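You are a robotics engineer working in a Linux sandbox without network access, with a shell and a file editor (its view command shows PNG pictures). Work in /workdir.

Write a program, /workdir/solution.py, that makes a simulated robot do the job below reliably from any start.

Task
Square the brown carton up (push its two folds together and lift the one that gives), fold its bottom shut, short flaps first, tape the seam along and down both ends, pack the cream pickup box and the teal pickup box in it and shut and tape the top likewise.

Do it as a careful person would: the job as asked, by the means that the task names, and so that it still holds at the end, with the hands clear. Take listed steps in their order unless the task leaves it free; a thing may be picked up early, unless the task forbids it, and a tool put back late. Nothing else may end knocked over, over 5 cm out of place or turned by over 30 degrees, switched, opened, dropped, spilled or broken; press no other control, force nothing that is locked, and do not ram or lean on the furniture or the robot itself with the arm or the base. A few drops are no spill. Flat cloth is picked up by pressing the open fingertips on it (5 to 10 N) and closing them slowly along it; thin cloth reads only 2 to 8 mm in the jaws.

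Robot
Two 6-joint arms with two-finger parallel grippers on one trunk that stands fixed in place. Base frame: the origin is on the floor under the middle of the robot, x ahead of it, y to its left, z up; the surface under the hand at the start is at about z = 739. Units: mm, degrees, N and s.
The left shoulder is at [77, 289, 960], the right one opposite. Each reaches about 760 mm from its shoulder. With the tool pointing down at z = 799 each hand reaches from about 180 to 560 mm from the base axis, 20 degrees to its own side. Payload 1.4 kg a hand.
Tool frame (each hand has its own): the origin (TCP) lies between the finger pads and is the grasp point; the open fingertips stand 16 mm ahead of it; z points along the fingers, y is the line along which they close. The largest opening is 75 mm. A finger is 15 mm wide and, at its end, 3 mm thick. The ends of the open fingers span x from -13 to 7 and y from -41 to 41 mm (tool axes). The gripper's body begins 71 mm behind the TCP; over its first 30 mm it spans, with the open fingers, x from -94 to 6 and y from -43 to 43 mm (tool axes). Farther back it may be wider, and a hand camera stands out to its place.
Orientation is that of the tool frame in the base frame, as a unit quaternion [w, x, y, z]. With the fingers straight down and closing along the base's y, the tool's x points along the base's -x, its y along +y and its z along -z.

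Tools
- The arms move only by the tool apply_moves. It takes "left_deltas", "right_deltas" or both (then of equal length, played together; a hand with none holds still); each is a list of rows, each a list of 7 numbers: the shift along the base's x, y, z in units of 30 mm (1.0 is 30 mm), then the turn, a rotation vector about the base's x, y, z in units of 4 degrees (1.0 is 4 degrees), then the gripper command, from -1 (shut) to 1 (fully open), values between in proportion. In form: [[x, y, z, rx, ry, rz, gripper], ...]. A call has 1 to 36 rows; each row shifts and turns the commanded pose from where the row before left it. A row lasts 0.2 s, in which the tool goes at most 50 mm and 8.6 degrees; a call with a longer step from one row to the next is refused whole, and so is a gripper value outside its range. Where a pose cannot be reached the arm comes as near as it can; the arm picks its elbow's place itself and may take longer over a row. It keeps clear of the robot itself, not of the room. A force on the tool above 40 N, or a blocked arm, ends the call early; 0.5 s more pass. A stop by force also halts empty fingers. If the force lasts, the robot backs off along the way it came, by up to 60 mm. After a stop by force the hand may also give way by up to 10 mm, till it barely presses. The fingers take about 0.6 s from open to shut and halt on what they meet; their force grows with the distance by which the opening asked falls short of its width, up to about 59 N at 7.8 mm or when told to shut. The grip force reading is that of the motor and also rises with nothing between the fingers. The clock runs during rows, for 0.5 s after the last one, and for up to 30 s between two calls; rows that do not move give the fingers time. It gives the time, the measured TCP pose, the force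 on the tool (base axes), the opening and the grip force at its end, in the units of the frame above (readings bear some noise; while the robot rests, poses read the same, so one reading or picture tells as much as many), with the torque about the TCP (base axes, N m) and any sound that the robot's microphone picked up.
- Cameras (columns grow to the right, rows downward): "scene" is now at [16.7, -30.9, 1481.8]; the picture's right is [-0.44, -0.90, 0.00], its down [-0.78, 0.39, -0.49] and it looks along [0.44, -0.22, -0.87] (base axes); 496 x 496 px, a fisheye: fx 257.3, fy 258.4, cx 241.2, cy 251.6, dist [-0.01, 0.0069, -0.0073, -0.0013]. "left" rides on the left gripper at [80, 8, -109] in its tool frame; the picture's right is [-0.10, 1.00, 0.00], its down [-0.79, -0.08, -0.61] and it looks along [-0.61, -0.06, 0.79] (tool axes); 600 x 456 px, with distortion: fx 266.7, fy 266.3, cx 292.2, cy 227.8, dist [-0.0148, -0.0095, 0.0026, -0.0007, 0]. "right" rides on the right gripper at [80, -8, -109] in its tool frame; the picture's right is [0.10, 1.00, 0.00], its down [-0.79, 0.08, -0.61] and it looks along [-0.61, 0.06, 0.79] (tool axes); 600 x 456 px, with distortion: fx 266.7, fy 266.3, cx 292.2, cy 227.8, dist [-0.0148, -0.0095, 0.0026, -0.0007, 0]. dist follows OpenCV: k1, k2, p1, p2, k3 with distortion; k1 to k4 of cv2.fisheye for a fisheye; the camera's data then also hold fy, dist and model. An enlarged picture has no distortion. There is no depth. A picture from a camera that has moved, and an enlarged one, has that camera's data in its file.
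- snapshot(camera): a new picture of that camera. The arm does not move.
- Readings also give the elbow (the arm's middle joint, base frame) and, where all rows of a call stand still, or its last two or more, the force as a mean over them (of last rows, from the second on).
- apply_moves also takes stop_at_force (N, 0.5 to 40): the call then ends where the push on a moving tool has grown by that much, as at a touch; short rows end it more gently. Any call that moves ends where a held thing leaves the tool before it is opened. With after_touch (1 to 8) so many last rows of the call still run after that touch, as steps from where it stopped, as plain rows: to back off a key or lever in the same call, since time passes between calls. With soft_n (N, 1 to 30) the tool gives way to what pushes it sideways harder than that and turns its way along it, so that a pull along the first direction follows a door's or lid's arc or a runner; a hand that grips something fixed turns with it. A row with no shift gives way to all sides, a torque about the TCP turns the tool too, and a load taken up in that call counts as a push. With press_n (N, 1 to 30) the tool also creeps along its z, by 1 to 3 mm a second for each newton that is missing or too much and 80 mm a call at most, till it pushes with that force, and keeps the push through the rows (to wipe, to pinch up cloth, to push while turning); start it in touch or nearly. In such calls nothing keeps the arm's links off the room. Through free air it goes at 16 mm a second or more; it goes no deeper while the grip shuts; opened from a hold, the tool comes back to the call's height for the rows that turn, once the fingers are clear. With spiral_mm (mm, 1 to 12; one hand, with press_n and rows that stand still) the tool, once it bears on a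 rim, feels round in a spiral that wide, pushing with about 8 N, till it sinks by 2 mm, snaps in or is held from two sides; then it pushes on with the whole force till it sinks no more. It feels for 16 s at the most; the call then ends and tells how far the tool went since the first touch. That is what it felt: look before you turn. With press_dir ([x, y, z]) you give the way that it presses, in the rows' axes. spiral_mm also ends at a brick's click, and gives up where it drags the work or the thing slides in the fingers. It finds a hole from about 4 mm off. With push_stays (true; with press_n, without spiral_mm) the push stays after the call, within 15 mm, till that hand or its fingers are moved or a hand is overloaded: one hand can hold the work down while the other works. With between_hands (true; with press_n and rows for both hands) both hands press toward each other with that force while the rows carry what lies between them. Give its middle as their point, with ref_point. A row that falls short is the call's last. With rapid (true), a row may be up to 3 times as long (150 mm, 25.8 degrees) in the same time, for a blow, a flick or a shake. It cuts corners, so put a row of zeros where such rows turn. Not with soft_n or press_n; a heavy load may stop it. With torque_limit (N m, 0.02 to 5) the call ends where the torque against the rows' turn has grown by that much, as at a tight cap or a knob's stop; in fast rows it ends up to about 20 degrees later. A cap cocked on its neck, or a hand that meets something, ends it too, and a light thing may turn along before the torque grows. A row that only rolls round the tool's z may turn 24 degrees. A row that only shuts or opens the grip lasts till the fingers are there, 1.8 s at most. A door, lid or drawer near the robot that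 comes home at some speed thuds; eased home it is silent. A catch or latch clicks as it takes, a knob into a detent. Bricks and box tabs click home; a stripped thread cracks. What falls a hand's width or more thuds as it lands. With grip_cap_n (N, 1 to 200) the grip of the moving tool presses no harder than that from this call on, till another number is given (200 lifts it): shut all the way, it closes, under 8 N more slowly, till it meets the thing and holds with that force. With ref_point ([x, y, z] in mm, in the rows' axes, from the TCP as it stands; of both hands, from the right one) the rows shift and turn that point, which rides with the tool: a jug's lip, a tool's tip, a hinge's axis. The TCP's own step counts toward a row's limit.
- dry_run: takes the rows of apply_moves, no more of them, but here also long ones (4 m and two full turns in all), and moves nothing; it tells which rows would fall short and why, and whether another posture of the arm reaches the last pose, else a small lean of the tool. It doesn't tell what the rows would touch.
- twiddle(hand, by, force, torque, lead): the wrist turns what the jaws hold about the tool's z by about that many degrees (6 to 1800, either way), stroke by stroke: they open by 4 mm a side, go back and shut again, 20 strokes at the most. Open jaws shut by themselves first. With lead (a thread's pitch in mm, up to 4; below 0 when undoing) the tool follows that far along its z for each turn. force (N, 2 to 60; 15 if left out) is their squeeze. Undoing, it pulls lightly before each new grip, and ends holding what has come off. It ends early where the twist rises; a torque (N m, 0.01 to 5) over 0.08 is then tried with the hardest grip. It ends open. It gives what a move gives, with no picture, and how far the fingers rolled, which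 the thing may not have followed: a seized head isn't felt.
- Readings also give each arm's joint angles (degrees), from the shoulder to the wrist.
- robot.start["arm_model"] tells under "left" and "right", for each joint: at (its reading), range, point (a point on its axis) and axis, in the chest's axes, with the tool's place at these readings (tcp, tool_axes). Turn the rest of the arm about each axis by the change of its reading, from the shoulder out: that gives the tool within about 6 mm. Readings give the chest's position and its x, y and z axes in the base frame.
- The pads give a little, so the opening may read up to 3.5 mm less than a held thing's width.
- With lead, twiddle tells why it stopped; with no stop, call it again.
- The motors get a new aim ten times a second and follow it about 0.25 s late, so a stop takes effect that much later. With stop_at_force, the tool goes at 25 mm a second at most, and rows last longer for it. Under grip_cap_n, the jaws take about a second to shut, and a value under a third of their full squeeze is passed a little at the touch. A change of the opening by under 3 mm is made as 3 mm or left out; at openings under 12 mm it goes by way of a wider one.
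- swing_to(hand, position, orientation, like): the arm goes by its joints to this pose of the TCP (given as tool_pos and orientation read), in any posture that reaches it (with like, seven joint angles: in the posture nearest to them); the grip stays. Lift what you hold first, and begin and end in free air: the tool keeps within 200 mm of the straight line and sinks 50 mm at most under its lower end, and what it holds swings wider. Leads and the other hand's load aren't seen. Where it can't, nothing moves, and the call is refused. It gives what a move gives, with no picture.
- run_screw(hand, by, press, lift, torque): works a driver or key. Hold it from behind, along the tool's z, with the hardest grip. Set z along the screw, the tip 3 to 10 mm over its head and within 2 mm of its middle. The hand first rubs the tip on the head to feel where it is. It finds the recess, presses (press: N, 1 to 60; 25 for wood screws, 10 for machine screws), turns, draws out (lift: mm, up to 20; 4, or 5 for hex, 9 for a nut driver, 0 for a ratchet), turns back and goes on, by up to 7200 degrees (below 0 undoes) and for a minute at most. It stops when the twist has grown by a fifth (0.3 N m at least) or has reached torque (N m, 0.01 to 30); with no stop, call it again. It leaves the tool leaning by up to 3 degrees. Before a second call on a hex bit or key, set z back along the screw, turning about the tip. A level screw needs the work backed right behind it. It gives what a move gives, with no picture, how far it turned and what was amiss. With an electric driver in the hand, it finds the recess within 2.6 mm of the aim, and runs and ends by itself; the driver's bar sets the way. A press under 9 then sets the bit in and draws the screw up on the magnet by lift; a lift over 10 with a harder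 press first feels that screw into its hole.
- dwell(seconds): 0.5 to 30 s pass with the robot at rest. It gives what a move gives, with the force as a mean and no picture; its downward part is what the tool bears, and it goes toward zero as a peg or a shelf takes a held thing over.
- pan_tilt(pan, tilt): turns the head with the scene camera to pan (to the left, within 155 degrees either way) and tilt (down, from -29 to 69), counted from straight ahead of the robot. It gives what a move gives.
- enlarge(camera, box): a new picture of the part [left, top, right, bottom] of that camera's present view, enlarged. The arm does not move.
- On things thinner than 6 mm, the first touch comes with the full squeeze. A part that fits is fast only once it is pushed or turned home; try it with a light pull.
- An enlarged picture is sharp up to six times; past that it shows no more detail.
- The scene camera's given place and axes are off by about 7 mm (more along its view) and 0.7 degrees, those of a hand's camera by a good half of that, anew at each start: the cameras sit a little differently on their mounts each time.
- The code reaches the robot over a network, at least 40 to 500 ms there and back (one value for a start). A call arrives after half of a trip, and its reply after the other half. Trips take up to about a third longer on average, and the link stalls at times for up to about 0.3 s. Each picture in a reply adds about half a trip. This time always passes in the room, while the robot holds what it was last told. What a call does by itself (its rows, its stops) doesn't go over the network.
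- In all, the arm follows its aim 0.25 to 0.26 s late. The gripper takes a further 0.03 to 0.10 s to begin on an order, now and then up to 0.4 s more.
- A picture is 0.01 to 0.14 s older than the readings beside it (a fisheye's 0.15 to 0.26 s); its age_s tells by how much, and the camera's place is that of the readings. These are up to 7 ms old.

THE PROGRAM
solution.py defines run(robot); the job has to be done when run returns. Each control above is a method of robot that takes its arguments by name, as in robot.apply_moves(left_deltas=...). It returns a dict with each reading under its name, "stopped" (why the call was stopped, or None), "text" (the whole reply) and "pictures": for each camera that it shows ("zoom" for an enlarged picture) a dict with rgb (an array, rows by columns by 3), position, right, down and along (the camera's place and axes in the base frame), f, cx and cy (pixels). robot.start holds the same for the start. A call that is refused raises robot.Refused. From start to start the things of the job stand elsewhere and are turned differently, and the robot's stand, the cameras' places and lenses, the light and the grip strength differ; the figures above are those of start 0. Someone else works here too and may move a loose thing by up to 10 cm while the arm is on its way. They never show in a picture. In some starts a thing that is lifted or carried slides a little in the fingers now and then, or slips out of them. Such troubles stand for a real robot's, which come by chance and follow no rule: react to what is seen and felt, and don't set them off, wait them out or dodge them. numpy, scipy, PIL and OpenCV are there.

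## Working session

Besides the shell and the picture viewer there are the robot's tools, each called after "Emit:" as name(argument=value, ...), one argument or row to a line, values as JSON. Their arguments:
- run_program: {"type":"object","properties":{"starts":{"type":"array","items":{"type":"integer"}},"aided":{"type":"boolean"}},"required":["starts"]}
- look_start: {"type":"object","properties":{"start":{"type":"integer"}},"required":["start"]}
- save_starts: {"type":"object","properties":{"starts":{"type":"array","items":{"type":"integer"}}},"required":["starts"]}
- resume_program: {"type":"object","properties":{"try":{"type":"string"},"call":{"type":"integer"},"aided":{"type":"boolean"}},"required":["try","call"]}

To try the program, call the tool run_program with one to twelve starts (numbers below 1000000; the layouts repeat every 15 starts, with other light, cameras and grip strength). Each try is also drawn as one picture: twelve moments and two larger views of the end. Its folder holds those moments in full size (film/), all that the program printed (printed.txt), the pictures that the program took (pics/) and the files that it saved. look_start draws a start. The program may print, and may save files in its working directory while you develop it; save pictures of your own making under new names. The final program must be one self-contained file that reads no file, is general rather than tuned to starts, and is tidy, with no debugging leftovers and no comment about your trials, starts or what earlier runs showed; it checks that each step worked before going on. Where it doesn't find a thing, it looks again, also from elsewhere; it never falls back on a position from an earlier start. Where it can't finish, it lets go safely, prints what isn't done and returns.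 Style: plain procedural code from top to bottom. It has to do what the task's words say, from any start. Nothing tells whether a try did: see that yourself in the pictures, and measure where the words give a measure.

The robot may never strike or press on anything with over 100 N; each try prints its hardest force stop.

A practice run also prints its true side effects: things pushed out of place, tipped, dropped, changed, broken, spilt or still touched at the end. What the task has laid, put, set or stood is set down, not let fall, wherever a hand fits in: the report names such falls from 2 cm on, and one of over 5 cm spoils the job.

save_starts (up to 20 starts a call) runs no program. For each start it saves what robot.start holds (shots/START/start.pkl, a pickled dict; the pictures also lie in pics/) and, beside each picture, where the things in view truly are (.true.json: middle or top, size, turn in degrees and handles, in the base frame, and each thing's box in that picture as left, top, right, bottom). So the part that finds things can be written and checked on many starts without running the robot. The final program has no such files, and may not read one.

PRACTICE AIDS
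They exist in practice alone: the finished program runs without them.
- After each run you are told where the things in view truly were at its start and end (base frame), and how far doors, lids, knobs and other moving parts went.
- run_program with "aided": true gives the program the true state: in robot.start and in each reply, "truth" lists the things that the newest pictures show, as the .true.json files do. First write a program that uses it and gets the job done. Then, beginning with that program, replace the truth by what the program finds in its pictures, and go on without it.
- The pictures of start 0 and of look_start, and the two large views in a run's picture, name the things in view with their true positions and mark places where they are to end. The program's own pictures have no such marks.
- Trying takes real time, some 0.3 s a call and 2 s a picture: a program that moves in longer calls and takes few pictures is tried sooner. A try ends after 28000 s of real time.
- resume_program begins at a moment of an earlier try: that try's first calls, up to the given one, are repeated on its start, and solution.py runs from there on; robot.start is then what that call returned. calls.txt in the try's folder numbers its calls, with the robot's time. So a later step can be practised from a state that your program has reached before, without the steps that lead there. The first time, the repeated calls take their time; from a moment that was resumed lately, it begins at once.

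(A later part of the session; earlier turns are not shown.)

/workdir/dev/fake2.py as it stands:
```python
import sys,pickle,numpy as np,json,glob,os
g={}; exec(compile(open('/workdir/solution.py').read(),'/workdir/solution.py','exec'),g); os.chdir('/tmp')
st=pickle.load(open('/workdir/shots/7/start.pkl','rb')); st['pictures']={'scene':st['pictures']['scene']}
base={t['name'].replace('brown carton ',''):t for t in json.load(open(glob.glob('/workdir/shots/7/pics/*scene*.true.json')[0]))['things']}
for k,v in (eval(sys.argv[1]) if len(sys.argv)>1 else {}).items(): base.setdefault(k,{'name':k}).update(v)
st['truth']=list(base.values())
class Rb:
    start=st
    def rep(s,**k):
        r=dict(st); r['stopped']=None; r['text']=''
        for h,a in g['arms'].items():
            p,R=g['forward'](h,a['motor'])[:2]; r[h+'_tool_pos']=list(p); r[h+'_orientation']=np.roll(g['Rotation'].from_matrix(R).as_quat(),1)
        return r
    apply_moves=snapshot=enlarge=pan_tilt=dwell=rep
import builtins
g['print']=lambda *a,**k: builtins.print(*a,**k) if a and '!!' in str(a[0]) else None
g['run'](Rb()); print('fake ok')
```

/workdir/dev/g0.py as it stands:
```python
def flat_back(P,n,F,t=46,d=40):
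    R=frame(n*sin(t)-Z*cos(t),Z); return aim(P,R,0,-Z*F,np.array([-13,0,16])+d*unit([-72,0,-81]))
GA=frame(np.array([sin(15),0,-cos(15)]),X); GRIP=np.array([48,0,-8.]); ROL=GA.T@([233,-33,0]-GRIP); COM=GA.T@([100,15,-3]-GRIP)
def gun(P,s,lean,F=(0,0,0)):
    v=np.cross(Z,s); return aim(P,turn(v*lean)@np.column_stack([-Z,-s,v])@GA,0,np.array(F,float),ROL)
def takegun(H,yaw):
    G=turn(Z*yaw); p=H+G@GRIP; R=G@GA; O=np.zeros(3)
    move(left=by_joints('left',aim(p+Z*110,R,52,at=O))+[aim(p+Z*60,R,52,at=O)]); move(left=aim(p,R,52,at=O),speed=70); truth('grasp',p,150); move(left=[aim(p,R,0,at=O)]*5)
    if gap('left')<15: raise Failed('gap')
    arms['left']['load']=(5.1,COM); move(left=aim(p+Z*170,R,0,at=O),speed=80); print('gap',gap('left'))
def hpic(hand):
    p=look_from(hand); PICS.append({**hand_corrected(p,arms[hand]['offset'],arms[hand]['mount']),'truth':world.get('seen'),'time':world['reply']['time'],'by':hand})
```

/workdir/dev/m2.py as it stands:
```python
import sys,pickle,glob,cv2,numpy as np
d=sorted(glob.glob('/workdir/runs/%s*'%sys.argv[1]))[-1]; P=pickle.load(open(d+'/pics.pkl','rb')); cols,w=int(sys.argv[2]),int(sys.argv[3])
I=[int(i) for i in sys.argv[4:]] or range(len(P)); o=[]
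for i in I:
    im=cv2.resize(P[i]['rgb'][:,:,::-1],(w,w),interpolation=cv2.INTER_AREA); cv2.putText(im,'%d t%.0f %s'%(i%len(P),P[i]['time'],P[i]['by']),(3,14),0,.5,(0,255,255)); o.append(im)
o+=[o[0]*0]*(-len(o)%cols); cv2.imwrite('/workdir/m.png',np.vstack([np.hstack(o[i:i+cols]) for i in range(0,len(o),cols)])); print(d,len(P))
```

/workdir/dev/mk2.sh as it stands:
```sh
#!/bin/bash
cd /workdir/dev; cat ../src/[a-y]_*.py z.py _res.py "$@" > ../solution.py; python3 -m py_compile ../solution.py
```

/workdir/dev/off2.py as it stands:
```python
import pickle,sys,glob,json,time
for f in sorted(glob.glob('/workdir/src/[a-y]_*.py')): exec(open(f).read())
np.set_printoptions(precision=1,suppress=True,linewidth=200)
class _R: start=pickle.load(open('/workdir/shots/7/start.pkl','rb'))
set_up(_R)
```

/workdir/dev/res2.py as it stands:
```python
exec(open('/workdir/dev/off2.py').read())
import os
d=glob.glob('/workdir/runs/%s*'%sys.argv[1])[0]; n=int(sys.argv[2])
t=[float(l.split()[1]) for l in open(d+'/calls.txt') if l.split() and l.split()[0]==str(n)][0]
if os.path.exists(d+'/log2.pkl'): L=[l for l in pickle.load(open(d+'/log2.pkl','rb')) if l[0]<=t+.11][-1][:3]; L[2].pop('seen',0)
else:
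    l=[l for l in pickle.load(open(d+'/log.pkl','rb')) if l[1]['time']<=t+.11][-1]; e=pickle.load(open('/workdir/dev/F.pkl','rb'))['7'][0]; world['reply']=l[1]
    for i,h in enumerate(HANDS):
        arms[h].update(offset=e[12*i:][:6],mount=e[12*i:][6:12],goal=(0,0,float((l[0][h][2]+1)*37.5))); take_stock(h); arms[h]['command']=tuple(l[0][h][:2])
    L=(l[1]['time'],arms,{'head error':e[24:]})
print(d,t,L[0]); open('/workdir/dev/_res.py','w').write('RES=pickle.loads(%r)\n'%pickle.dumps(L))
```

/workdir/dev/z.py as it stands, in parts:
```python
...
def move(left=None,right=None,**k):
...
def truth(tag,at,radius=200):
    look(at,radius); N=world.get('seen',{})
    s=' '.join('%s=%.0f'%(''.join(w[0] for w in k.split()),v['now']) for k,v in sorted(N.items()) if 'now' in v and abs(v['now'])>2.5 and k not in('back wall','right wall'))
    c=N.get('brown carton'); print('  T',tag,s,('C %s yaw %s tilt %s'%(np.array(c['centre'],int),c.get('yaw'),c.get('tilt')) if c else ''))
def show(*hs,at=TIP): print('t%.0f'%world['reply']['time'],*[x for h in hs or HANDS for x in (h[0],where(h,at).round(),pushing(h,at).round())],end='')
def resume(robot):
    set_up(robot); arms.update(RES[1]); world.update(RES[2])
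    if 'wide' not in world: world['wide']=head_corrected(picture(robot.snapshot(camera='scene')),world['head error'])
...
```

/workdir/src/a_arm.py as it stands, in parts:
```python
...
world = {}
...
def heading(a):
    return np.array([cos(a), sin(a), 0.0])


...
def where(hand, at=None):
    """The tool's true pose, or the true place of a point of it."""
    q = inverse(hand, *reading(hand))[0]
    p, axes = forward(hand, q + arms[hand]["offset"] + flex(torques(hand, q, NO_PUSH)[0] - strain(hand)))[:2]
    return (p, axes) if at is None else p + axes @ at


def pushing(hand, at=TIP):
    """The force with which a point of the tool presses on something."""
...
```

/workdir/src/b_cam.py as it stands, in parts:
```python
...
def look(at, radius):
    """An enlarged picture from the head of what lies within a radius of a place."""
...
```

Emit:
resume_program(
  try="043_start7",
  call=168,
  aided=true,
)

```text
start 7: the program ran to its end; ended at 254 s after 36 calls; force stops 0; side effects: tape gun is still touched; picture: runs/044_start7/film.png
truly, at the start (base frame, mm): cream pickup box middle [253.0, -195.0, 755.0], turned -36.0 degrees; brown carton inside top [299.0, 141.0, 811.0], turned -77.0 degrees; teal pickup box middle [374.0, -220.0, 755.0], turned -57.0 degrees; brown carton left wall middle [331.0, 179.0, 746.0], turned to 2.0 degrees (shut 90.0, open 0.0); brown carton left bottom flap middle [255.0, 162.0, 746.0], turned to 0.0 degrees (shut 90.0, open 0.0); brown carton front bottom flap middle [258.0, 132.0, 740.0], turned to 0.0 degrees (shut 90.0, open 0.0); brown carton left top flap middle [406.0, 197.0, 746.0], turned to 0.0 degrees (shut 90.0, open 0.0); brown carton front top flap middle [417.0, 168.0, 740.0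], turned to 0.0 degrees (shut 90.0, open 0.0); brown carton back wall middle [369.0, 14.0, 748.0], turned to 178.0 degrees (shut 90.0, open 0.0); brown carton back bottom flap middle [290.0, -5.0, 748.0], turned to 0.0 degrees (shut 90.0, open 0.0); brown carton back top flap middle [449.0, 32.0, 748.0], turned to 0.0 degrees (shut 90.0, open 0.0); carton leaflet middle [648.0, -24.0, 871.0], turned -101.0 degrees; red tape gun middle [413.0, 458.0, 767.0], turned -29.0 degrees; green jack plug middle [481.0, -459.0, 780.0], turned -93.0 degrees
truly, at the end (base frame, mm): brown carton middle [610.0, 234.0, 854.0], turned 167.0 degrees; cream pickup box middle [253.0, -195.0, 755.0], turned -36.0 degrees; brown carton inside top [593.0, 164.0, 894.0], turned 167.0 degrees; teal pickup box middle [336.0, -289.0, 755.0], turned -56.0 degrees; red tape gun middle [541.0, 84.0, 1014.0], turned -151.0 degrees; brown carton back bottom flap middle [582.0, 129.0, 900.0], turned to 89.7 degrees (shut 90.0, open 0.0); brown carton right bottom flap middle [527.0, 179.0, 895.0], turned to 91.4 degrees (shut 90.0, open 0.0); brown carton front bottom flap middle [601.0, 199.0, 903.0], turned to 85.9 degrees (shut 90.0, open 0.0); brown carton left bottom flap middle [656.0, 149.0, 895.0], turned to 92.3 degrees (shut 90.0, open 0.0); brown carton back wall middle [573.0, 95.0, 854.0], turned to 91.3 degrees (shut 90.0, open 0.0); brown carton right wall middle [492.0, 188.0, 854.0], turned to 88.7 degrees (shut 90.0, open 0.0); brown carton left wall middle [691.0, 140.0, 854.0], turned to 88.7 degrees (shut 90.0, open 0.0); brown carton right top flap middle [493.0, 188.0, 777.0], turned to 1.3 degrees (shut 90.0, open 0.0); brown carton back top flap middle [573.0, 94.0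, 773.0], turned to -0.5 degrees (shut 90.0, open 0.0); brown carton left top flap middle [690.0, 141.0, 777.0], turned to 1.3 degrees (shut 90.0, open 0.0); brown carton front top flap middle [610.0, 233.0, 773.0], turned to 1.3 degrees (shut 90.0, open 0.0)
truly, parts that move: brown carton left wall turns from 90 (shut) to 0 (open) degrees: 2 at the start, 2 to 88.7 on the way, 88.7 at the end; brown carton left bottom flap turns from 90 (shut) to 0 (open) degrees: 0 at the start, 0 to 92.9 on the way, 92.3 at the end; brown carton front bottom flap turns from 90 (shut) to 0 (open) degrees: 0 at the start, 0 to 86.3 on the way, 85.9 at the end; brown carton left top flap turns from 90 (shut) to 0 (open) degrees: 0 at the start, 0 to 1.5 on the way, 1.3 at the end; brown carton front top flap turns from 90 (shut) to 0 (open) degrees: 0 at the start, 0 to 2.5 on the way, 1.3 at the end; brown carton back wall turns from 90 (shut) to 0 (open) degrees: 178 at the start, 91.3 to 178 on the way, 91.3 at the end; brown carton back bottom flap turns from 90 (shut) to 0 (open) degrees: 0 at the start, 0 to 89.7 on the way, 89.7 at the end; brown carton back top flap turns from 90 (shut) to 0 (open) degrees: 0 at the start, -0.5 to 1.6 on the way, -0.5 at the end
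t222 [-116.   -7.   19.] [ 0.  0. -1.]  T (-118, 10, 0) bbf=85 fbf=86 lbf=93 lw=87 rbf=92 C [379  91 854] yaw -156.0 tilt 90
t224 [-100.   -6.   21.] [-0.  0. -0.]  T (-100, 16, 0) bbf=85 fbf=86 lbf=93 lw=87 rbf=92 C [379  91 854] yaw -156.0 tilt 90
  !! heard: rip, snap
t225 [-126.   56.  -49.] [-1.  3.  3.]  T (-98, 12, 0, 0, 8) bbf=90 fbf=86 lbf=93 lw=87 rbf=92 C [380  91 854] yaw -156.0 tilt 90
t226 [-117.   59.  -48.] [0. 2. 1.]  T (-80, 12, 0, 0, 8) bbf=90 fbf=86 lbf=93 lw=87 rbf=92 C [380  91 854] yaw -156.0 tilt 90
t233 [-30.  32. -27.] [ 1.  1. -0.]  T (0, 12, 20, 0, 8) bbf=90 fbf=86 lbf=93 lw=87 rbf=92 C [503 140 883] yaw -176.0 tilt 91
t236 [ 97.   3. -17.] [ 2. -0. -1.]  T (95, 12, 45, 0, 8) bbf=90 fbf=86 lbf=93 lw=87 rbf=92 C [659 137 888] yaw 171.0 tilt 91
t241 [99.  0. 18.] [-0.  0. -0.]  T (105, 16, 45) bbf=90 fbf=86 lbf=93 lw=87 rbf=92 C [639 139 882] yaw 171.0 tilt 91
t242 [118.  -1.  20.] [ 0.  0. -0.]  T (125, 10, 45) bbf=90 fbf=86 lbf=93 lw=87 rbf=92 C [646 137 884] yaw 171.0 tilt 91
t244 [110.   0.  -3.] [ 1. -0.  1.]  T (122, -10, 45) bbf=90 fbf=86 lbf=93 lw=87 rbf=92 C [658 135 887] yaw 171.0 tilt 91
t245 [75.  7.  4.] [-0. -0. -0.]  T (112, -10, 45, -3) bbf=90 fbf=86 lbf=93 lw=87 rbf=92 C [636 140 881] yaw 171.0 tilt 91
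t246 [23. 17. 33.] [-1.  0. -1.]  T (112, -12, 45, -7) bbf=90 fbf=86 lbf=92 lw=87 rbf=92 C [586 151 854] yaw 169.0 tilt 90
t247 [22. 16. 15.] [-1.  1. -1.]  T (112, -30, 45, -7) bbf=90 fbf=86 lbf=92 lw=87 rbf=92 C [586 151 854] yaw 169.0 tilt 90
t248 [23. 17. -8.] [-2.  1. -3.]  T (112, -52, 45, -7) bbf=90 fbf=86 lbf=92 lw=87 rbf=92 C [586 151 854] yaw 169.0 tilt 90
t250 [  9.  20. -20.] [ 0. -1.  0.]  T (112, -52, 35, -7) bbf=90 fbf=86 lbf=92 lw=87 rbf=92 C [586 151 854] yaw 169.0 tilt 90
t252 [  2.  20. -34.] [-0. -0. -0.]  T (112, -52, 25, -7) bbf=90 fbf=86 lbf=92 lw=87 rbf=92 C [586 151 854] yaw 169.0 tilt 90
t253 [ 96.   2. -55.] [0. 1. 1.]  T (112, -52, 25, 0) bbf=90 fbf=86 lbf=92 lw=89 rbf=91 C [608 229 854] yaw 168.0 tilt 90
t254 [134.  -3. -46.] [-0.  0. -0.]  T (135, -52, 25, 0) bbf=90 fbf=86 lbf=92 lw=89 rbf=91 C [610 234 854] yaw 167.0 tilt 90
```

```bash
cd /workdir/dev && python3 m2.py 044 5 310 2 4 5 8 10 12 13 14 15 16
```

```text
/workdir/runs/044_start7 17
```

View /workdir/m.png

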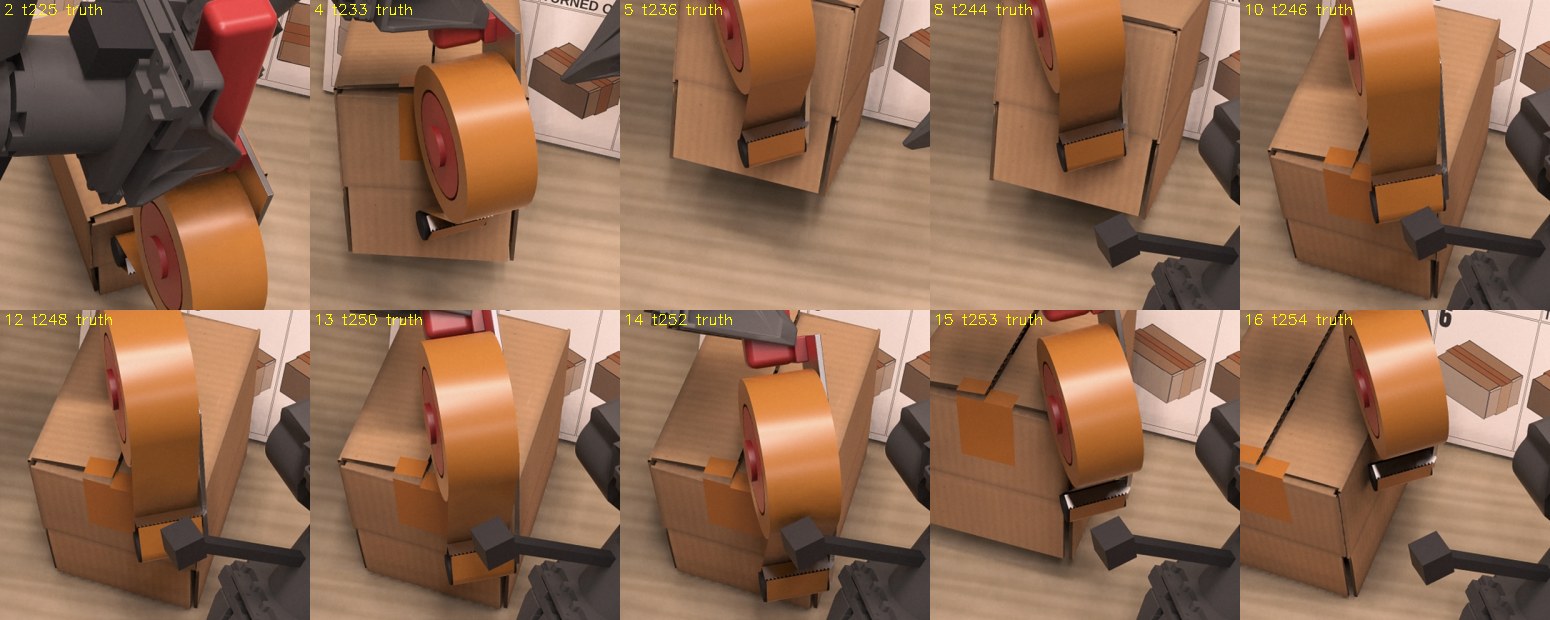

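```bash
cd /workdir/dev && cat > f3.py <<'E'
def main(robot):
    resume(robot); c=np.array([398,38,899.]); s=heading(25.5); v=heading(115.5); n=heading(115)
    def g(x,z,lean,fx=0,fz=0): return gun(c+s*x+Z*z,s,lean,s*fx-Z*fz)
    def pr(w):
        d=where('left',ROL)-c; print('t%.0f'%world['reply']['time'],np.array([d@s,d@v,d[2]]).round(),pushing('left',ROL).round(),end=''); truth(w,c+s*w[0]*.9,120)
    P=c-s*40
    move(right=[flat_back(P+Z*30,n,0),flat_back(P,n,0),flat_back(P,n,17)],speed=80)
    for w in ((95,10,45,0,7),(100,14,45),(125,10,45),(122,-15,45),(112,-15,45,-3),(112,-15,45,-7),(112,-22,45,-7),(112,-30,45,-7),(112,-38,45,-7),(112,-46,45,-7),(112,-54,45,-7),(112,-62,45,-7),(112,-62,35,-7),(112,-62,25,-7),(112,-62,25,0),(130,-62,25,0),(150,-62,25,0)):
        move(left=g(*w),speed=40); pr(w)
E
python3 res2.py 041 168 && ./mk2.sh g0.py f3.py && python3 fake2.py
```

```text
/workdir/runs/041_start7 231.3 231.2
fake ok
```

Emit:
resume_program(
  try="041_start7",
  call=168,
  aided=true,
)

```text
start 7: the program ran to its end; ended at 255 s after 35 calls; force stops 0; side effects: carton front bottom is still touched; tape gun is still touched; carton back bottom is still touched; picture: runs/045_start7/film.png
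truly, at the start (base frame, mm): cream pickup box middle [253.0, -195.0, 755.0], turned -36.0 degrees; brown carton inside top [299.0, 141.0, 811.0], turned -77.0 degrees; teal pickup box middle [374.0, -220.0, 755.0], turned -57.0 degrees; brown carton left wall middle [331.0, 179.0, 746.0], turned to 2.0 degrees (shut 90.0, open 0.0); brown carton left bottom flap middle [255.0, 162.0, 746.0], turned to 0.0 degrees (shut 90.0, open 0.0); brown carton front bottom flap middle [258.0, 132.0, 740.0], turned to 0.0 degrees (shut 90.0, open 0.0); brown carton left top flap middle [406.0, 197.0, 746.0], turned to 0.0 degrees (shut 90.0, open 0.0); brown carton front top flap middle [417.0, 168.0, 740.0], turned to 0.0 degrees (shut 90.0, open 0.0); brown carton back wall middle [369.0, 14.0, 748.0], turned to 178.0 degrees (shut 90.0, open 0.0); brown carton back bottom flap middle [290.0, -5.0, 748.0], turned to 0.0 degrees (shut 90.0, open 0.0); brown carton back top flap middle [449.0, 32.0, 748.0], turned to 0.0 degrees (shut 90.0, open 0.0); carton leaflet middle [648.0, -24.0, 871.0], turned -101.0 degrees; red tape gun middle [413.0, 458.0, 767.0], turned -29.0 degrees; green jack plug middle [481.0, -459.0, 780.0], turned -93.0 degrees
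truly, at the end (base frame, mm): brown carton middle [360.0, 74.0, 854.0], turned -146.0 degrees; cream pickup box middle [253.0, -195.0, 755.0], turned -36.0 degrees; teal pickup box middle [336.0, -289.0, 755.0], turned -56.0 degrees; brown carton front bottom flap middle [381.0, 44.0, 898.0], turned to 90.3 degrees (shut 90.0, open 0.0); red tape gun middle [552.0, 87.0, 995.0], turned -156.0 degrees; brown carton right bottom flap middle [345.0, -26.0, 893.0], turned to 92.0 degrees (shut 90.0, open 0.0); brown carton back bottom flap middle [417.0, -19.0, 897.0], turned to 89.2 degrees (shut 90.0, open 0.0); brown carton left bottom flap middle [453.0, 51.0, 892.0], turned to 92.9 degrees (shut 90.0, open 0.0); brown carton right wall middle [314.0, -44.0, 852.0], turned to 87.4 degrees (shut 90.0, open 0.0); brown carton back wall middle [436.0, -47.0, 850.0], turned to 92.6 degrees (shut 90.0, open 0.0); brown carton left wall middle [482.0, 71.0, 852.0], turned to 87.4 degrees (shut 90.0, open 0.0); brown carton front top flap middle [357.0, 79.0, 773.0], turned to -6.6 degrees (shut 90.0, open 0.0); brown carton right top flap middle [313.0, -43.0, 775.0], turned to -0.0 degrees (shut 90.0, open 0.0); carton leaflet middle [648.0, -24.0, 871.0], turned -101.0 degrees
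truly, parts that move: brown carton left wall turns from 90 (shut) to 0 (open) degrees: 2 at the start, 2 to 87.4 on the way, 87.4 at the end; brown carton left bottom flap turns from 90 (shut) to 0 (open) degrees: 0 at the start, 0 to 92.9 on the way, 92.9 at the end; brown carton front bottom flap turns from 90 (shut) to 0 (open) degrees: 0 at the start, 0 to 90.3 on the way, 90.3 at the end; brown carton left top flap turns from 90 (shut) to 0 (open) degrees: 0 at the start, 0 to 0 on the way, 0 at the end; brown carton front top flap turns from 90 (shut) to 0 (open) degrees: 0 at the start, -6.7 to 1.4 on the way, -6.6 at the end; brown carton back wall turns from 90 (shut) to 0 (open) degrees: 178 at the start, 92.6 to 178 on the way, 92.6 at the end; brown carton back bottom flap turns from 90 (shut) to 0 (open) degrees: 0 at the start, 0 to 89.2 on the way, 89.2 at the end; brown carton back top flap turns from 90 (shut) to 0 (open) degrees: 0 at the start, 0 to 19.3 on the way, 19.3 at the end
t236 [94. -4.  8.] [-0.  1. -7.]  T (95, 10, 45, 0, 7) bbf=89 btf=6 fbf=89 lbf=93 lw=87 rbf=92 C [382  86 854] yaw -156.0 tilt 90
t237 [96.  2. 24.] [ 0. -0. -1.]  T (100, 14, 45) bbf=89 btf=6 fbf=89 lbf=93 lw=87 rbf=92 C [382  86 854] yaw -156.0 tilt 90
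t238 [125.  -2.  16.] [-0.  0. -0.]  T (125, 10, 45) bbf=89 btf=6 fbf=89 lbf=93 lw=87 rbf=92 C [382  86 854] yaw -156.0 tilt 90
  !! heard: rip
t240 [120.  -4. -11.] [-0.  1. -0.]  T (122, -15, 45) bbf=89 btf=6 fbf=89 lbf=93 lw=87 rbf=92 C [382  86 854] yaw -156.0 tilt 90
t241 [115.  -5. -10.] [-4. -0. -1.]  T (112, -15, 45, -3) bbf=89 btf=6 fbf=89 lbf=93 lw=87 rbf=92 C [382  86 854] yaw -156.0 tilt 90
  !! heard: snap
t242 [25. 14. 31.] [-1.  1. -1.]  T (112, -15, 45, -7) bbf=89 btf=14 fbf=89 lbf=93 lw=87 rbf=92 C [355  81 854] yaw -145.0 tilt 91
t243 [25. 14. 27.] [-0.  1. -0.]  T (112, -22, 45, -7) bbf=89 btf=14 fbf=89 lbf=93 lw=87 rbf=92 C [356  81 854] yaw -145.0 tilt 91
t244 [24. 14. 17.] [-0.  1. -0.]  T (112, -30, 45, -7) bbf=89 btf=14 fbf=89 lbf=93 lw=87 rbf=92 C [356  81 854] yaw -145.0 tilt 91
t245 [22. 14. 10.] [-1.  1. -1.]  T (112, -38, 45, -7) bbf=89 btf=14 fbf=89 lbf=93 lw=87 rbf=92 C [356  81 854] yaw -145.0 tilt 91
t246 [18. 17.  9.] [ 0.  1. -1.]  T (112, -46, 45, -7) bbf=89 btf=14 fbf=89 lbf=93 lw=87 rbf=92 C [356  80 854] yaw -145.0 tilt 91
t247 [ 9. 21. 10.] [-0.  1. -2.]  T (112, -54, 45, -7) bbf=89 btf=14 fbf=89 lbf=93 lw=87 rbf=92 C [356  80 854] yaw -145.0 tilt 91
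t248 [ 3. 24.  9.] [ 1.  0. -2.]  T (112, -62, 45, -7) bbf=89 btf=14 fbf=89 lbf=93 lw=87 rbf=92 C [356  80 854] yaw -145.0 tilt 91
t250 [-9. 28. 11.] [-2. -0. -7.]  T (112, -62, 35, -7) bbf=89 btf=14 fbf=89 lbf=93 lw=87 rbf=92 C [356  80 854] yaw -145.0 tilt 91
t252 [ 1. 23.  9.] [ -3.  -6. -14.]  T (112, -62, 25, -7) bbf=89 btf=15 fbf=89 lbf=93 lw=87 rbf=92 C [356  80 854] yaw -145.0 tilt 91
  !! heard: rip
t253 [53. -2.  5.] [  4.  -2. -13.]  T (112, -62, 25, 0) bbf=89 btf=19 fbf=90 ftf=-6 lbf=93 lw=87 rbf=92 C [360  75 854] yaw -145.0 tilt 91
t254 [67. -1.  4.] [  3.  -2. -13.]  T (130, -62, 25, 0) bbf=89 btf=19 fbf=90 ftf=-7 lbf=93 lw=87 rbf=92 C [360  74 854] yaw -145.0 tilt 91
  !! heard: rip
t255 [138.  -0. -66.] [0. 1. 0.]  T (150, -62, 25, 0) bbf=89 btf=19 fbf=90 ftf=-7 lbf=93 lw=87 rbf=92 C [360  74 854] yaw -146.0 tilt 91
```

```bash
cd /workdir/dev && python3 m2.py 045 5 310 0 3 5 13 16
```

```text
/workdir/runs/045_start7 17
```

View /workdir/m.png

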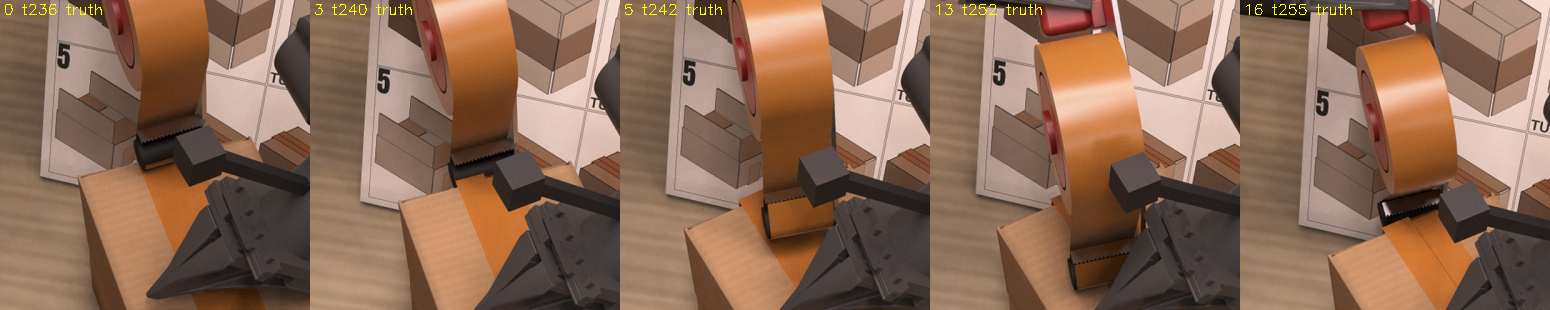

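```bash
cd /workdir/dev && cat > f3.py <<'E'
def main(robot):
    resume(robot); c=np.array([398,38,898.]); s=heading(25.5); v=heading(115.5); n=heading(115); P=np.array([418,31,900.])
    def g(x,z,lean,fx=0,fz=0,y=0): return gun(c+s*x+Z*z+v*y,s,lean,s*fx-Z*fz)
    def pr(w):
        d=where('left',ROL)-c; print(len(PICS),np.array([d@s,d@v,d[2]]).round(),pushing('left',ROL).round(),w); look(c,120)
    move(right=[flat_back(P+Z*15,n,0),flat_back(P+Z*30-v*120,n,0)],speed=80)
    for w in ((-80,12,25,0,4),(-80,14,30),(-60,14,30),(-40,14,30),(-40,12,30,0,2),(-20,12,30,0,2),(0,12,30,0,2),(20,12,30,0,7),(20,20,30),(20,30,30),(20,40,30),(20,55,30),(20,75,30),(50,16,30,0,0,20),(50,12,30,0,7,20),(60,12,30,0,7,20),(60,12,30,0,7,12),(60,12,0,0,7,12),(60,12,-25,0,7,12),(60,12,-45,0,5,12),(60,30,-45),(60,60,30)):
        move(left=g(*w),speed=40); pr(w)
E
python3 res2.py 040 158 && ./mk2.sh g0.py f3.py && python3 fake2.py
```

```text
/workdir/runs/040_start7 216.9 216.8
fake ok
```

Emit:
resume_program(
  try="040_start7",
  call=158,
  aided=true,
)

```text
start 7: the program ran to its end; ended at 259 s after 45 calls; force stops 0; side effects: tape gun is still touched; picture: runs/046_start7/film.png
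truly, at the start (base frame, mm): cream pickup box middle [253.0, -195.0, 755.0], turned -36.0 degrees; brown carton inside top [299.0, 141.0, 811.0], turned -77.0 degrees; teal pickup box middle [374.0, -220.0, 755.0], turned -57.0 degrees; brown carton left wall middle [331.0, 179.0, 746.0], turned to 2.0 degrees (shut 90.0, open 0.0); brown carton left bottom flap middle [255.0, 162.0, 746.0], turned to 0.0 degrees (shut 90.0, open 0.0); brown carton front bottom flap middle [258.0, 132.0, 740.0], turned to 0.0 degrees (shut 90.0, open 0.0); brown carton left top flap middle [406.0, 197.0, 746.0], turned to 0.0 degrees (shut 90.0, open 0.0); brown carton front top flap middle [417.0, 168.0, 740.0], turned to 0.0 degrees (shut 90.0, open 0.0); brown carton back wall middle [369.0, 14.0, 748.0], turned to 178.0 degrees (shut 90.0, open 0.0); brown carton back bottom flap middle [290.0, -5.0, 748.0], turned to 0.0 degrees (shut 90.0, open 0.0); brown carton back top flap middle [449.0, 32.0, 748.0], turned to 0.0 degrees (shut 90.0, open 0.0); carton leaflet middle [648.0, -24.0, 871.0], turned -101.0 degrees; red tape gun middle [413.0, 458.0, 767.0], turned -29.0 degrees; green jack plug middle [481.0, -459.0, 780.0], turned -93.0 degrees
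truly, at the end (base frame, mm): brown carton middle [384.0, 84.0, 854.0], turned -155.0 degrees; cream pickup box middle [253.0, -195.0, 755.0], turned -36.0 degrees; brown carton inside top [414.0, 19.0, 894.0], turned -155.0 degrees; teal pickup box middle [336.0, -289.0, 755.0], turned -56.0 degrees; red tape gun middle [485.0, 58.0, 1121.0], turned -151.0 degrees; brown carton back bottom flap middle [424.0, -18.0, 908.0], turned to 77.3 degrees (shut 90.0, open 0.0); brown carton back wall middle [438.0, -49.0, 854.0], turned to 92.6 degrees (shut 90.0, open 0.0); brown carton left bottom flap middle [471.0, 46.0, 894.0], turned to 92.8 degrees (shut 90.0, open 0.0); brown carton front bottom flap middle [399.0, 52.0, 908.0], turned to 77.7 degrees (shut 90.0, open 0.0); brown carton right bottom flap middle [352.0, -12.0, 895.0], turned to 91.9 degrees (shut 90.0, open 0.0); brown carton left wall middle [504.0, 60.0, 854.0], turned to 87.4 degrees (shut 90.0, open 0.0); brown carton right wall middle [319.0, -25.0, 854.0], turned to 87.4 degrees (shut 90.0, open 0.0); brown carton back top flap middle [438.0, -49.0, 773.0], turned to 1.1 degrees (shut 90.0, open 0.0); brown carton left top flap middle [504.0, 59.0, 777.0], turned to 0.8 degrees (shut 90.0, open 0.0); carton leaflet middle [648.0, -24.0, 871.0], turned -101.0 degrees; brown carton right top flap middle [319.0, -25.0, 777.0], turned to -0.0 degrees (shut 90.0, open 0.0)
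truly, parts that move: brown carton left wall turns from 90 (shut) to 0 (open) degrees: 2 at the start, 2 to 87.4 on the way, 87.4 at the end; brown carton left bottom flap turns from 90 (shut) to 0 (open) degrees: 0 at the start, 0 to 92.9 on the way, 92.8 at the end; brown carton front bottom flap turns from 90 (shut) to 0 (open) degrees: 0 at the start, 0 to 89.4 on the way, 77.7 at the end; brown carton left top flap turns from 90 (shut) to 0 (open) degrees: 0 at the start, 0 to 0.8 on the way, 0.8 at the end; brown carton front top flap turns from 90 (shut) to 0 (open) degrees: 0 at the start, -0.6 to 1.6 on the way, -0.4 at the end; brown carton back wall turns from 90 (shut) to 0 (open) degrees: 178 at the start, 92.6 to 178 on the way, 92.6 at the end; brown carton back bottom flap turns from 90 (shut) to 0 (open) degrees: 0 at the start, 0 to 89.2 on the way, 77.3 at the end; brown carton back top flap turns from 90 (shut) to 0 (open) degrees: 0 at the start, 0 to 6 on the way, 1.1 at the end
  !! heard: rip
0 [-74.  -1.  12.] [-0. -1. -4.] (-80, 12, 25, 0, 4)
1 [-76.  -5.  20.] [-0. -0. -1.] (-80, 14, 30)
2 [-58.  -5.  20.] [-0.  0. -1.] (-60, 14, 30)
3 [-40.  -6.  21.] [-0.  1. -1.] (-40, 14, 30)
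4 [-41.  -6.  21.] [-0.  0. -3.] (-40, 12, 30, 0, 2)
5 [-22.  -5.  20.] [-0.  1. -3.] (-20, 12, 30, 0, 2)
6 [-3. -5. 20.] [-0.  1. -3.] (0, 12, 30, 0, 2)
7 [16. -5. 20.] [ 0.  1. -7.] (20, 12, 30, 0, 7)
  !! heard: snap
8 [16.  0. 25.] [ 0. -0. -0.] (20, 20, 30)
9 [19. -2. 35.] [-0.  0. -1.] (20, 30, 30)
10 [20. -3. 46.] [-0.  0. -1.] (20, 40, 30)
11 [22. -4. 62.] [-0.  0. -1.] (20, 55, 30)
12 [21. -4. 79.] [-1.  1. -1.] (20, 75, 30)
13 [54. 17. 23.] [-0. -0. -0.] (50, 16, 30, 0, 0, 20)
14 [57. 18. 21.] [ 1. -1. -8.] (50, 12, 30, 0, 7, 20)
15 [56. 17. 21.] [ 1. -0. -9.] (60, 12, 30, 0, 7, 20)
16 [57. 13. 21.] [ 1. -1. -9.] (60, 12, 30, 0, 7, 12)
17 [55.  6. 17.] [ 1.  0. -7.] (60, 12, 0, 0, 7, 12)
18 [55.  7. 18.] [ 3. -1. -9.] (60, 12, -25, 0, 7, 12)
19 [59.  4. 24.] [ 7. -2. -9.] (60, 12, -45, 0, 5, 12)
20 [61. -5. 37.] [ 2. -0. -2.] (60, 30, -45)
21 [64. -2. 66.] [-0. -0. -1.] (60, 60, 30)
```

```bash
cd /workdir/dev && python3 m2.py 046 5 310 1 3 5 6 7 9 12 15 16 21
```

```text
/workdir/runs/046_start7 22
```

View /workdir/m.png

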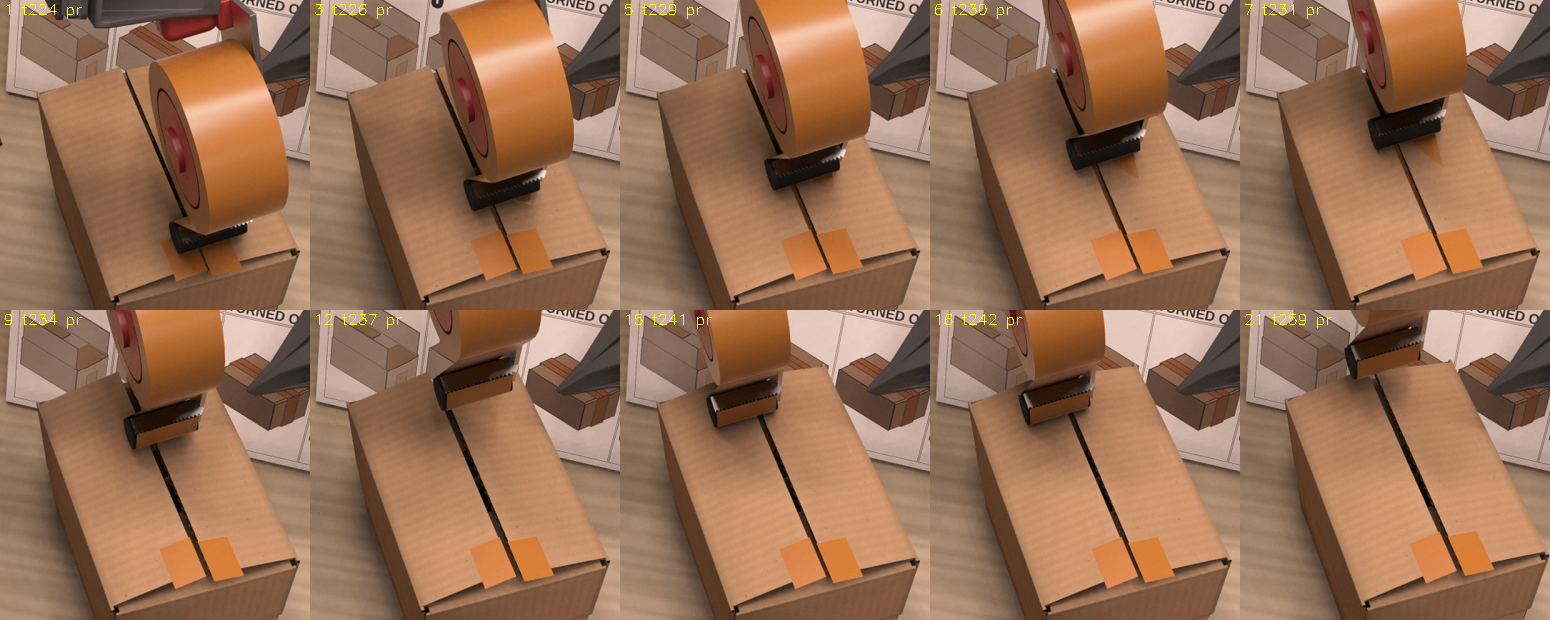

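```bash
cd /workdir/dev
cat > f3.py <<'E'
def main(robot):
    resume(robot); c=np.array([398,38,898.]); s=heading(25.5); v=heading(115.5); n=heading(115); P=np.array([418,31,900.])
    def g(x,z,lean,fx=0,fz=0,y=4): return gun(c+s*x+Z*z+v*y,s,lean,s*fx-Z*fz)
    def pr(w):
        d=where('left',ROL)-c; print(len(PICS),np.array([d@s,d@v,d[2]]).round(),pushing('left',ROL).round(),end=''); truth(w,c+s*w[0]*.8,110)
    def go(*ws):
        for w in ws: move(left=g(*w),speed=40); pr(w)
    go((-116,-52,0,6),(-116,-45,0,6),(-116,-45,0,2.5),(-116,-30,0,2.5),(-116,-15,0,2.5),(-116,-5,0,1.5),(-100,16,0,0),(-85,16,0),(-85,13,0,0,9),(-60,12,5,0,9))
    move(right=[flat_back(P+Z*15,n,0),flat_back(P+Z*30-v*120,n,0)],speed=80)
    go((0,11,20,0,9),(88,9,45,0,8))
    P=c-s*40-Z*4
    move(right=[flat_back(P+Z*30,n,0),flat_back(P,n,0),flat_back(P,n,12)],speed=80); show('right')
    go((90,9,50),(125,8,50),(122,-30,50),(114,-30,50,-2.5),(114,-45,50,-2.5),(114,-60,50,-2.5),(114,-60,50,-6),(114,-45,50,-6),(114,-30,50,-6),(114,-62,50,-6),(114,-62,50,0),(125,-75,35),(125,-90,25),(135,-110,25),(150,40,25))
E
python3 res2.py 040 148 && ./mk2.sh g0.py f3.py && python3 fake2.py
```

```text
/workdir/runs/040_start7 210.6 210.5
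fake ok
```

Emit:
resume_program(
  try="040_start7",
  call=148,
  aided=true,
)

```text
start 7: the program ran to its end; ended at 260 s after 56 calls; force stops 0; side effects: tape gun is still touched; carton back bottom is still touched; picture: runs/047_start7/film.png
truly, at the start (base frame, mm): cream pickup box middle [253.0, -195.0, 755.0], turned -36.0 degrees; brown carton inside top [299.0, 141.0, 811.0], turned -77.0 degrees; teal pickup box middle [374.0, -220.0, 755.0], turned -57.0 degrees; brown carton left wall middle [331.0, 179.0, 746.0], turned to 2.0 degrees (shut 90.0, open 0.0); brown carton left bottom flap middle [255.0, 162.0, 746.0], turned to 0.0 degrees (shut 90.0, open 0.0); brown carton front bottom flap middle [258.0, 132.0, 740.0], turned to 0.0 degrees (shut 90.0, open 0.0); brown carton left top flap middle [406.0, 197.0, 746.0], turned to 0.0 degrees (shut 90.0, open 0.0); brown carton front top flap middle [417.0, 168.0, 740.0], turned to 0.0 degrees (shut 90.0, open 0.0); brown carton back wall middle [369.0, 14.0, 748.0], turned to 178.0 degrees (shut 90.0, open 0.0); brown carton back bottom flap middle [290.0, -5.0, 748.0], turned to 0.0 degrees (shut 90.0, open 0.0); brown carton back top flap middle [449.0, 32.0, 748.0], turned to 0.0 degrees (shut 90.0, open 0.0); carton leaflet middle [648.0, -24.0, 871.0], turned -101.0 degrees; red tape gun middle [413.0, 458.0, 767.0], turned -29.0 degrees; green jack plug middle [481.0, -459.0, 780.0], turned -93.0 degrees
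truly, at the end (base frame, mm): brown carton middle [370.0, 89.0, 854.0], turned -152.0 degrees; cream pickup box middle [253.0, -195.0, 755.0], turned -36.0 degrees; teal pickup box middle [336.0, -289.0, 755.0], turned -56.0 degrees; brown carton front bottom flap middle [387.0, 58.0, 901.0], turned to 87.7 degrees (shut 90.0, open 0.0); brown carton right bottom flap middle [343.0, -8.0, 895.0], turned to 92.0 degrees (shut 90.0, open 0.0); red tape gun middle [550.0, 94.0, 1106.0], turned -157.0 degrees; brown carton back bottom flap middle [415.0, -9.0, 901.0], turned to 87.6 degrees (shut 90.0, open 0.0); brown carton left bottom flap middle [459.0, 56.0, 894.0], turned to 92.8 degrees (shut 90.0, open 0.0); brown carton right wall middle [311.0, -23.0, 854.0], turned to 87.3 degrees (shut 90.0, open 0.0); brown carton back wall middle [431.0, -41.0, 854.0], turned to 92.7 degrees (shut 90.0, open 0.0); brown carton left wall middle [491.0, 71.0, 854.0], turned to 87.3 degrees (shut 90.0, open 0.0); brown carton front top flap middle [370.0, 89.0, 773.0], turned to -0.2 degrees (shut 90.0, open 0.0); brown carton right top flap middle [310.0, -23.0, 777.0], turned to -0.0 degrees (shut 90.0, open 0.0); carton leaflet middle [648.0, -24.0, 871.0], turned -101.0 degrees
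truly, parts that move: brown carton left wall turns from 90 (shut) to 0 (open) degrees: 2 at the start, 2 to 87.3 on the way, 87.3 at the end; brown carton left bottom flap turns from 90 (shut) to 0 (open) degrees: 0 at the start, 0 to 92.9 on the way, 92.8 at the end; brown carton front bottom flap turns from 90 (shut) to 0 (open) degrees: 0 at the start, 0 to 87.7 on the way, 87.7 at the end; brown carton left top flap turns from 90 (shut) to 0 (open) degrees: 0 at the start, 0 to 0.8 on the way, 0.8 at the end; brown carton front top flap turns from 90 (shut) to 0 (open) degrees: 0 at the start, -0.2 to 2.5 on the way, -0.2 at the end; brown carton back wall turns from 90 (shut) to 0 (open) degrees: 178 at the start, 92.7 to 178 on the way, 92.7 at the end; brown carton back bottom flap turns from 90 (shut) to 0 (open) degrees: 0 at the start, 0 to 87.6 on the way, 87.6 at the end; brown carton back top flap turns from 90 (shut) to 0 (open) degrees: 0 at the start, 0 to 2.6 on the way, 2.4 at the end
 heard: rip
8 [-89.   1.  16.] [  1.  -1. -10.]  T (-85, 13, 0, 0, 9) bbf=87 fbf=87 lbf=93 lw=87 rbf=92 C [380  91 854] yaw -156.0 tilt 90
  !! heard: rip
9 [-74.  -1.  15.] [ 0.  1. -8.]  T (-60, 12, 5, 0, 9) bbf=88 btf=3 fbf=88 lbf=93 lw=87 rbf=92 C [380  90 854] yaw -156.0 tilt 90
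  !! heard: rip, rip
10 [-8.  1. 13.] [ 0.  1. -9.]  T (0, 11, 20, 0, 9) bbf=88 fbf=88 lbf=93 lw=87 rbf=92 C [380  90 854] yaw -156.0 tilt 90
  !! heard: rip, rip, rip
11 [84.  2. 11.] [ 1.  0. -8.]  T (88, 9, 45, 0, 8) bbf=88 fbf=88 lbf=93 lw=87 rbf=92 C [380  90 854] yaw -156.0 tilt 90
t237 r [345.  67. 914.] [ 1.  2. -9.]12 [89.  8. 15.] [ 0. -1.  0.]  T (90, 9, 50) bbf=88 fbf=88 lbf=93 lw=87 rbf=92 C [380  91 854] yaw -156.0 tilt 90
13 [127.   6.  17.] [ 0. -1.  0.]  T (125, 8, 50) bbf=88 fbf=88 lbf=93 lw=87 rbf=92 C [380  91 854] yaw -156.0 tilt 90
  !! heard: rip
14 [123.   1.  -9.] [-0. -0. -2.]  T (122, -30, 50) bbf=88 fbf=88 lbf=93 lw=87 rbf=92 C [379  91 854] yaw -156.0 tilt 90
15 [119.  -0.  -9.] [-3. -1. -3.]  T (114, -30, 50, -2.5) bbf=88 fbf=88 lbf=93 lw=87 rbf=92 C [379  91 854] yaw -156.0 tilt 90
16 [116.  -1.  -9.] [-5.  0. -8.]  T (114, -45, 50, -2.5) bbf=88 fbf=88 lbf=93 lw=87 rbf=92 C [379  91 854] yaw -156.0 tilt 90
17 [115.  -1. -10.] [ -6.  -0. -13.]  T (114, -60, 50, -2.5) bbf=88 fbf=88 lbf=93 lw=87 rbf=92 C [379  91 854] yaw -156.0 tilt 90
18 [115.  -1. -10.] [-10.  -1. -14.]  T (114, -60, 50, -6) bbf=88 fbf=88 lbf=93 lw=87 rbf=92 C [378  91 854] yaw -155.0 tilt 90
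19 [114.   4. -10.] [-8. -3. -8.]  T (114, -45, 50, -6) bbf=88 fbf=88 lbf=93 lw=87 rbf=92 C [374  92 854] yaw -154.0 tilt 90
20 [113.   6.  -9.] [-7. -3. -3.]  T (114, -30, 50, -6) bbf=88 fbf=88 lbf=93 lw=87 rbf=92 C [370  91 854] yaw -152.0 tilt 90
21 [110.   2. -11.] [-10.  -1. -14.]  T (114, -62, 50, -6) bbf=88 fbf=88 lbf=93 lw=87 rbf=92 C [370  91 854] yaw -152.0 tilt 90
22 [108.   7. -11.] [-2. -1. -9.]  T (114, -62, 50, 0) bbf=88 fbf=88 lbf=93 lw=87 rbf=92 C [370  92 854] yaw -152.0 tilt 90
23 [105.   5.  -8.] [  1.  -3. -12.]  T (125, -75, 35) bbf=88 fbf=88 lbf=93 lw=87 rbf=92 C [370  91 854] yaw -152.0 tilt 90
24 [129.  -4. -67.] [-0. -0. -2.]  T (125, -90, 25) bbf=88 fbf=88 lbf=93 lw=87 rbf=92 C [370  89 854] yaw -152.0 tilt 90
  !! heard: snap
25 [154.  -1. -96.] [-1. -1. -2.]  T (135, -110, 25) bbf=88 fbf=88 lbf=93 lw=87 rbf=92 C [370  89 854] yaw -152.0 tilt 90
26 [152.   2.  48.] [-1.  0. -1.]  T (150, 40, 25) bbf=88 fbf=88 lbf=93 lw=87 rbf=92 C [370  89 854] yaw -152.0 tilt 90
```

```bash
cd /workdir/dev && python3 m2.py 047 5 310 4 9 10 14 -1
```

```text
/workdir/runs/047_start7 27
```

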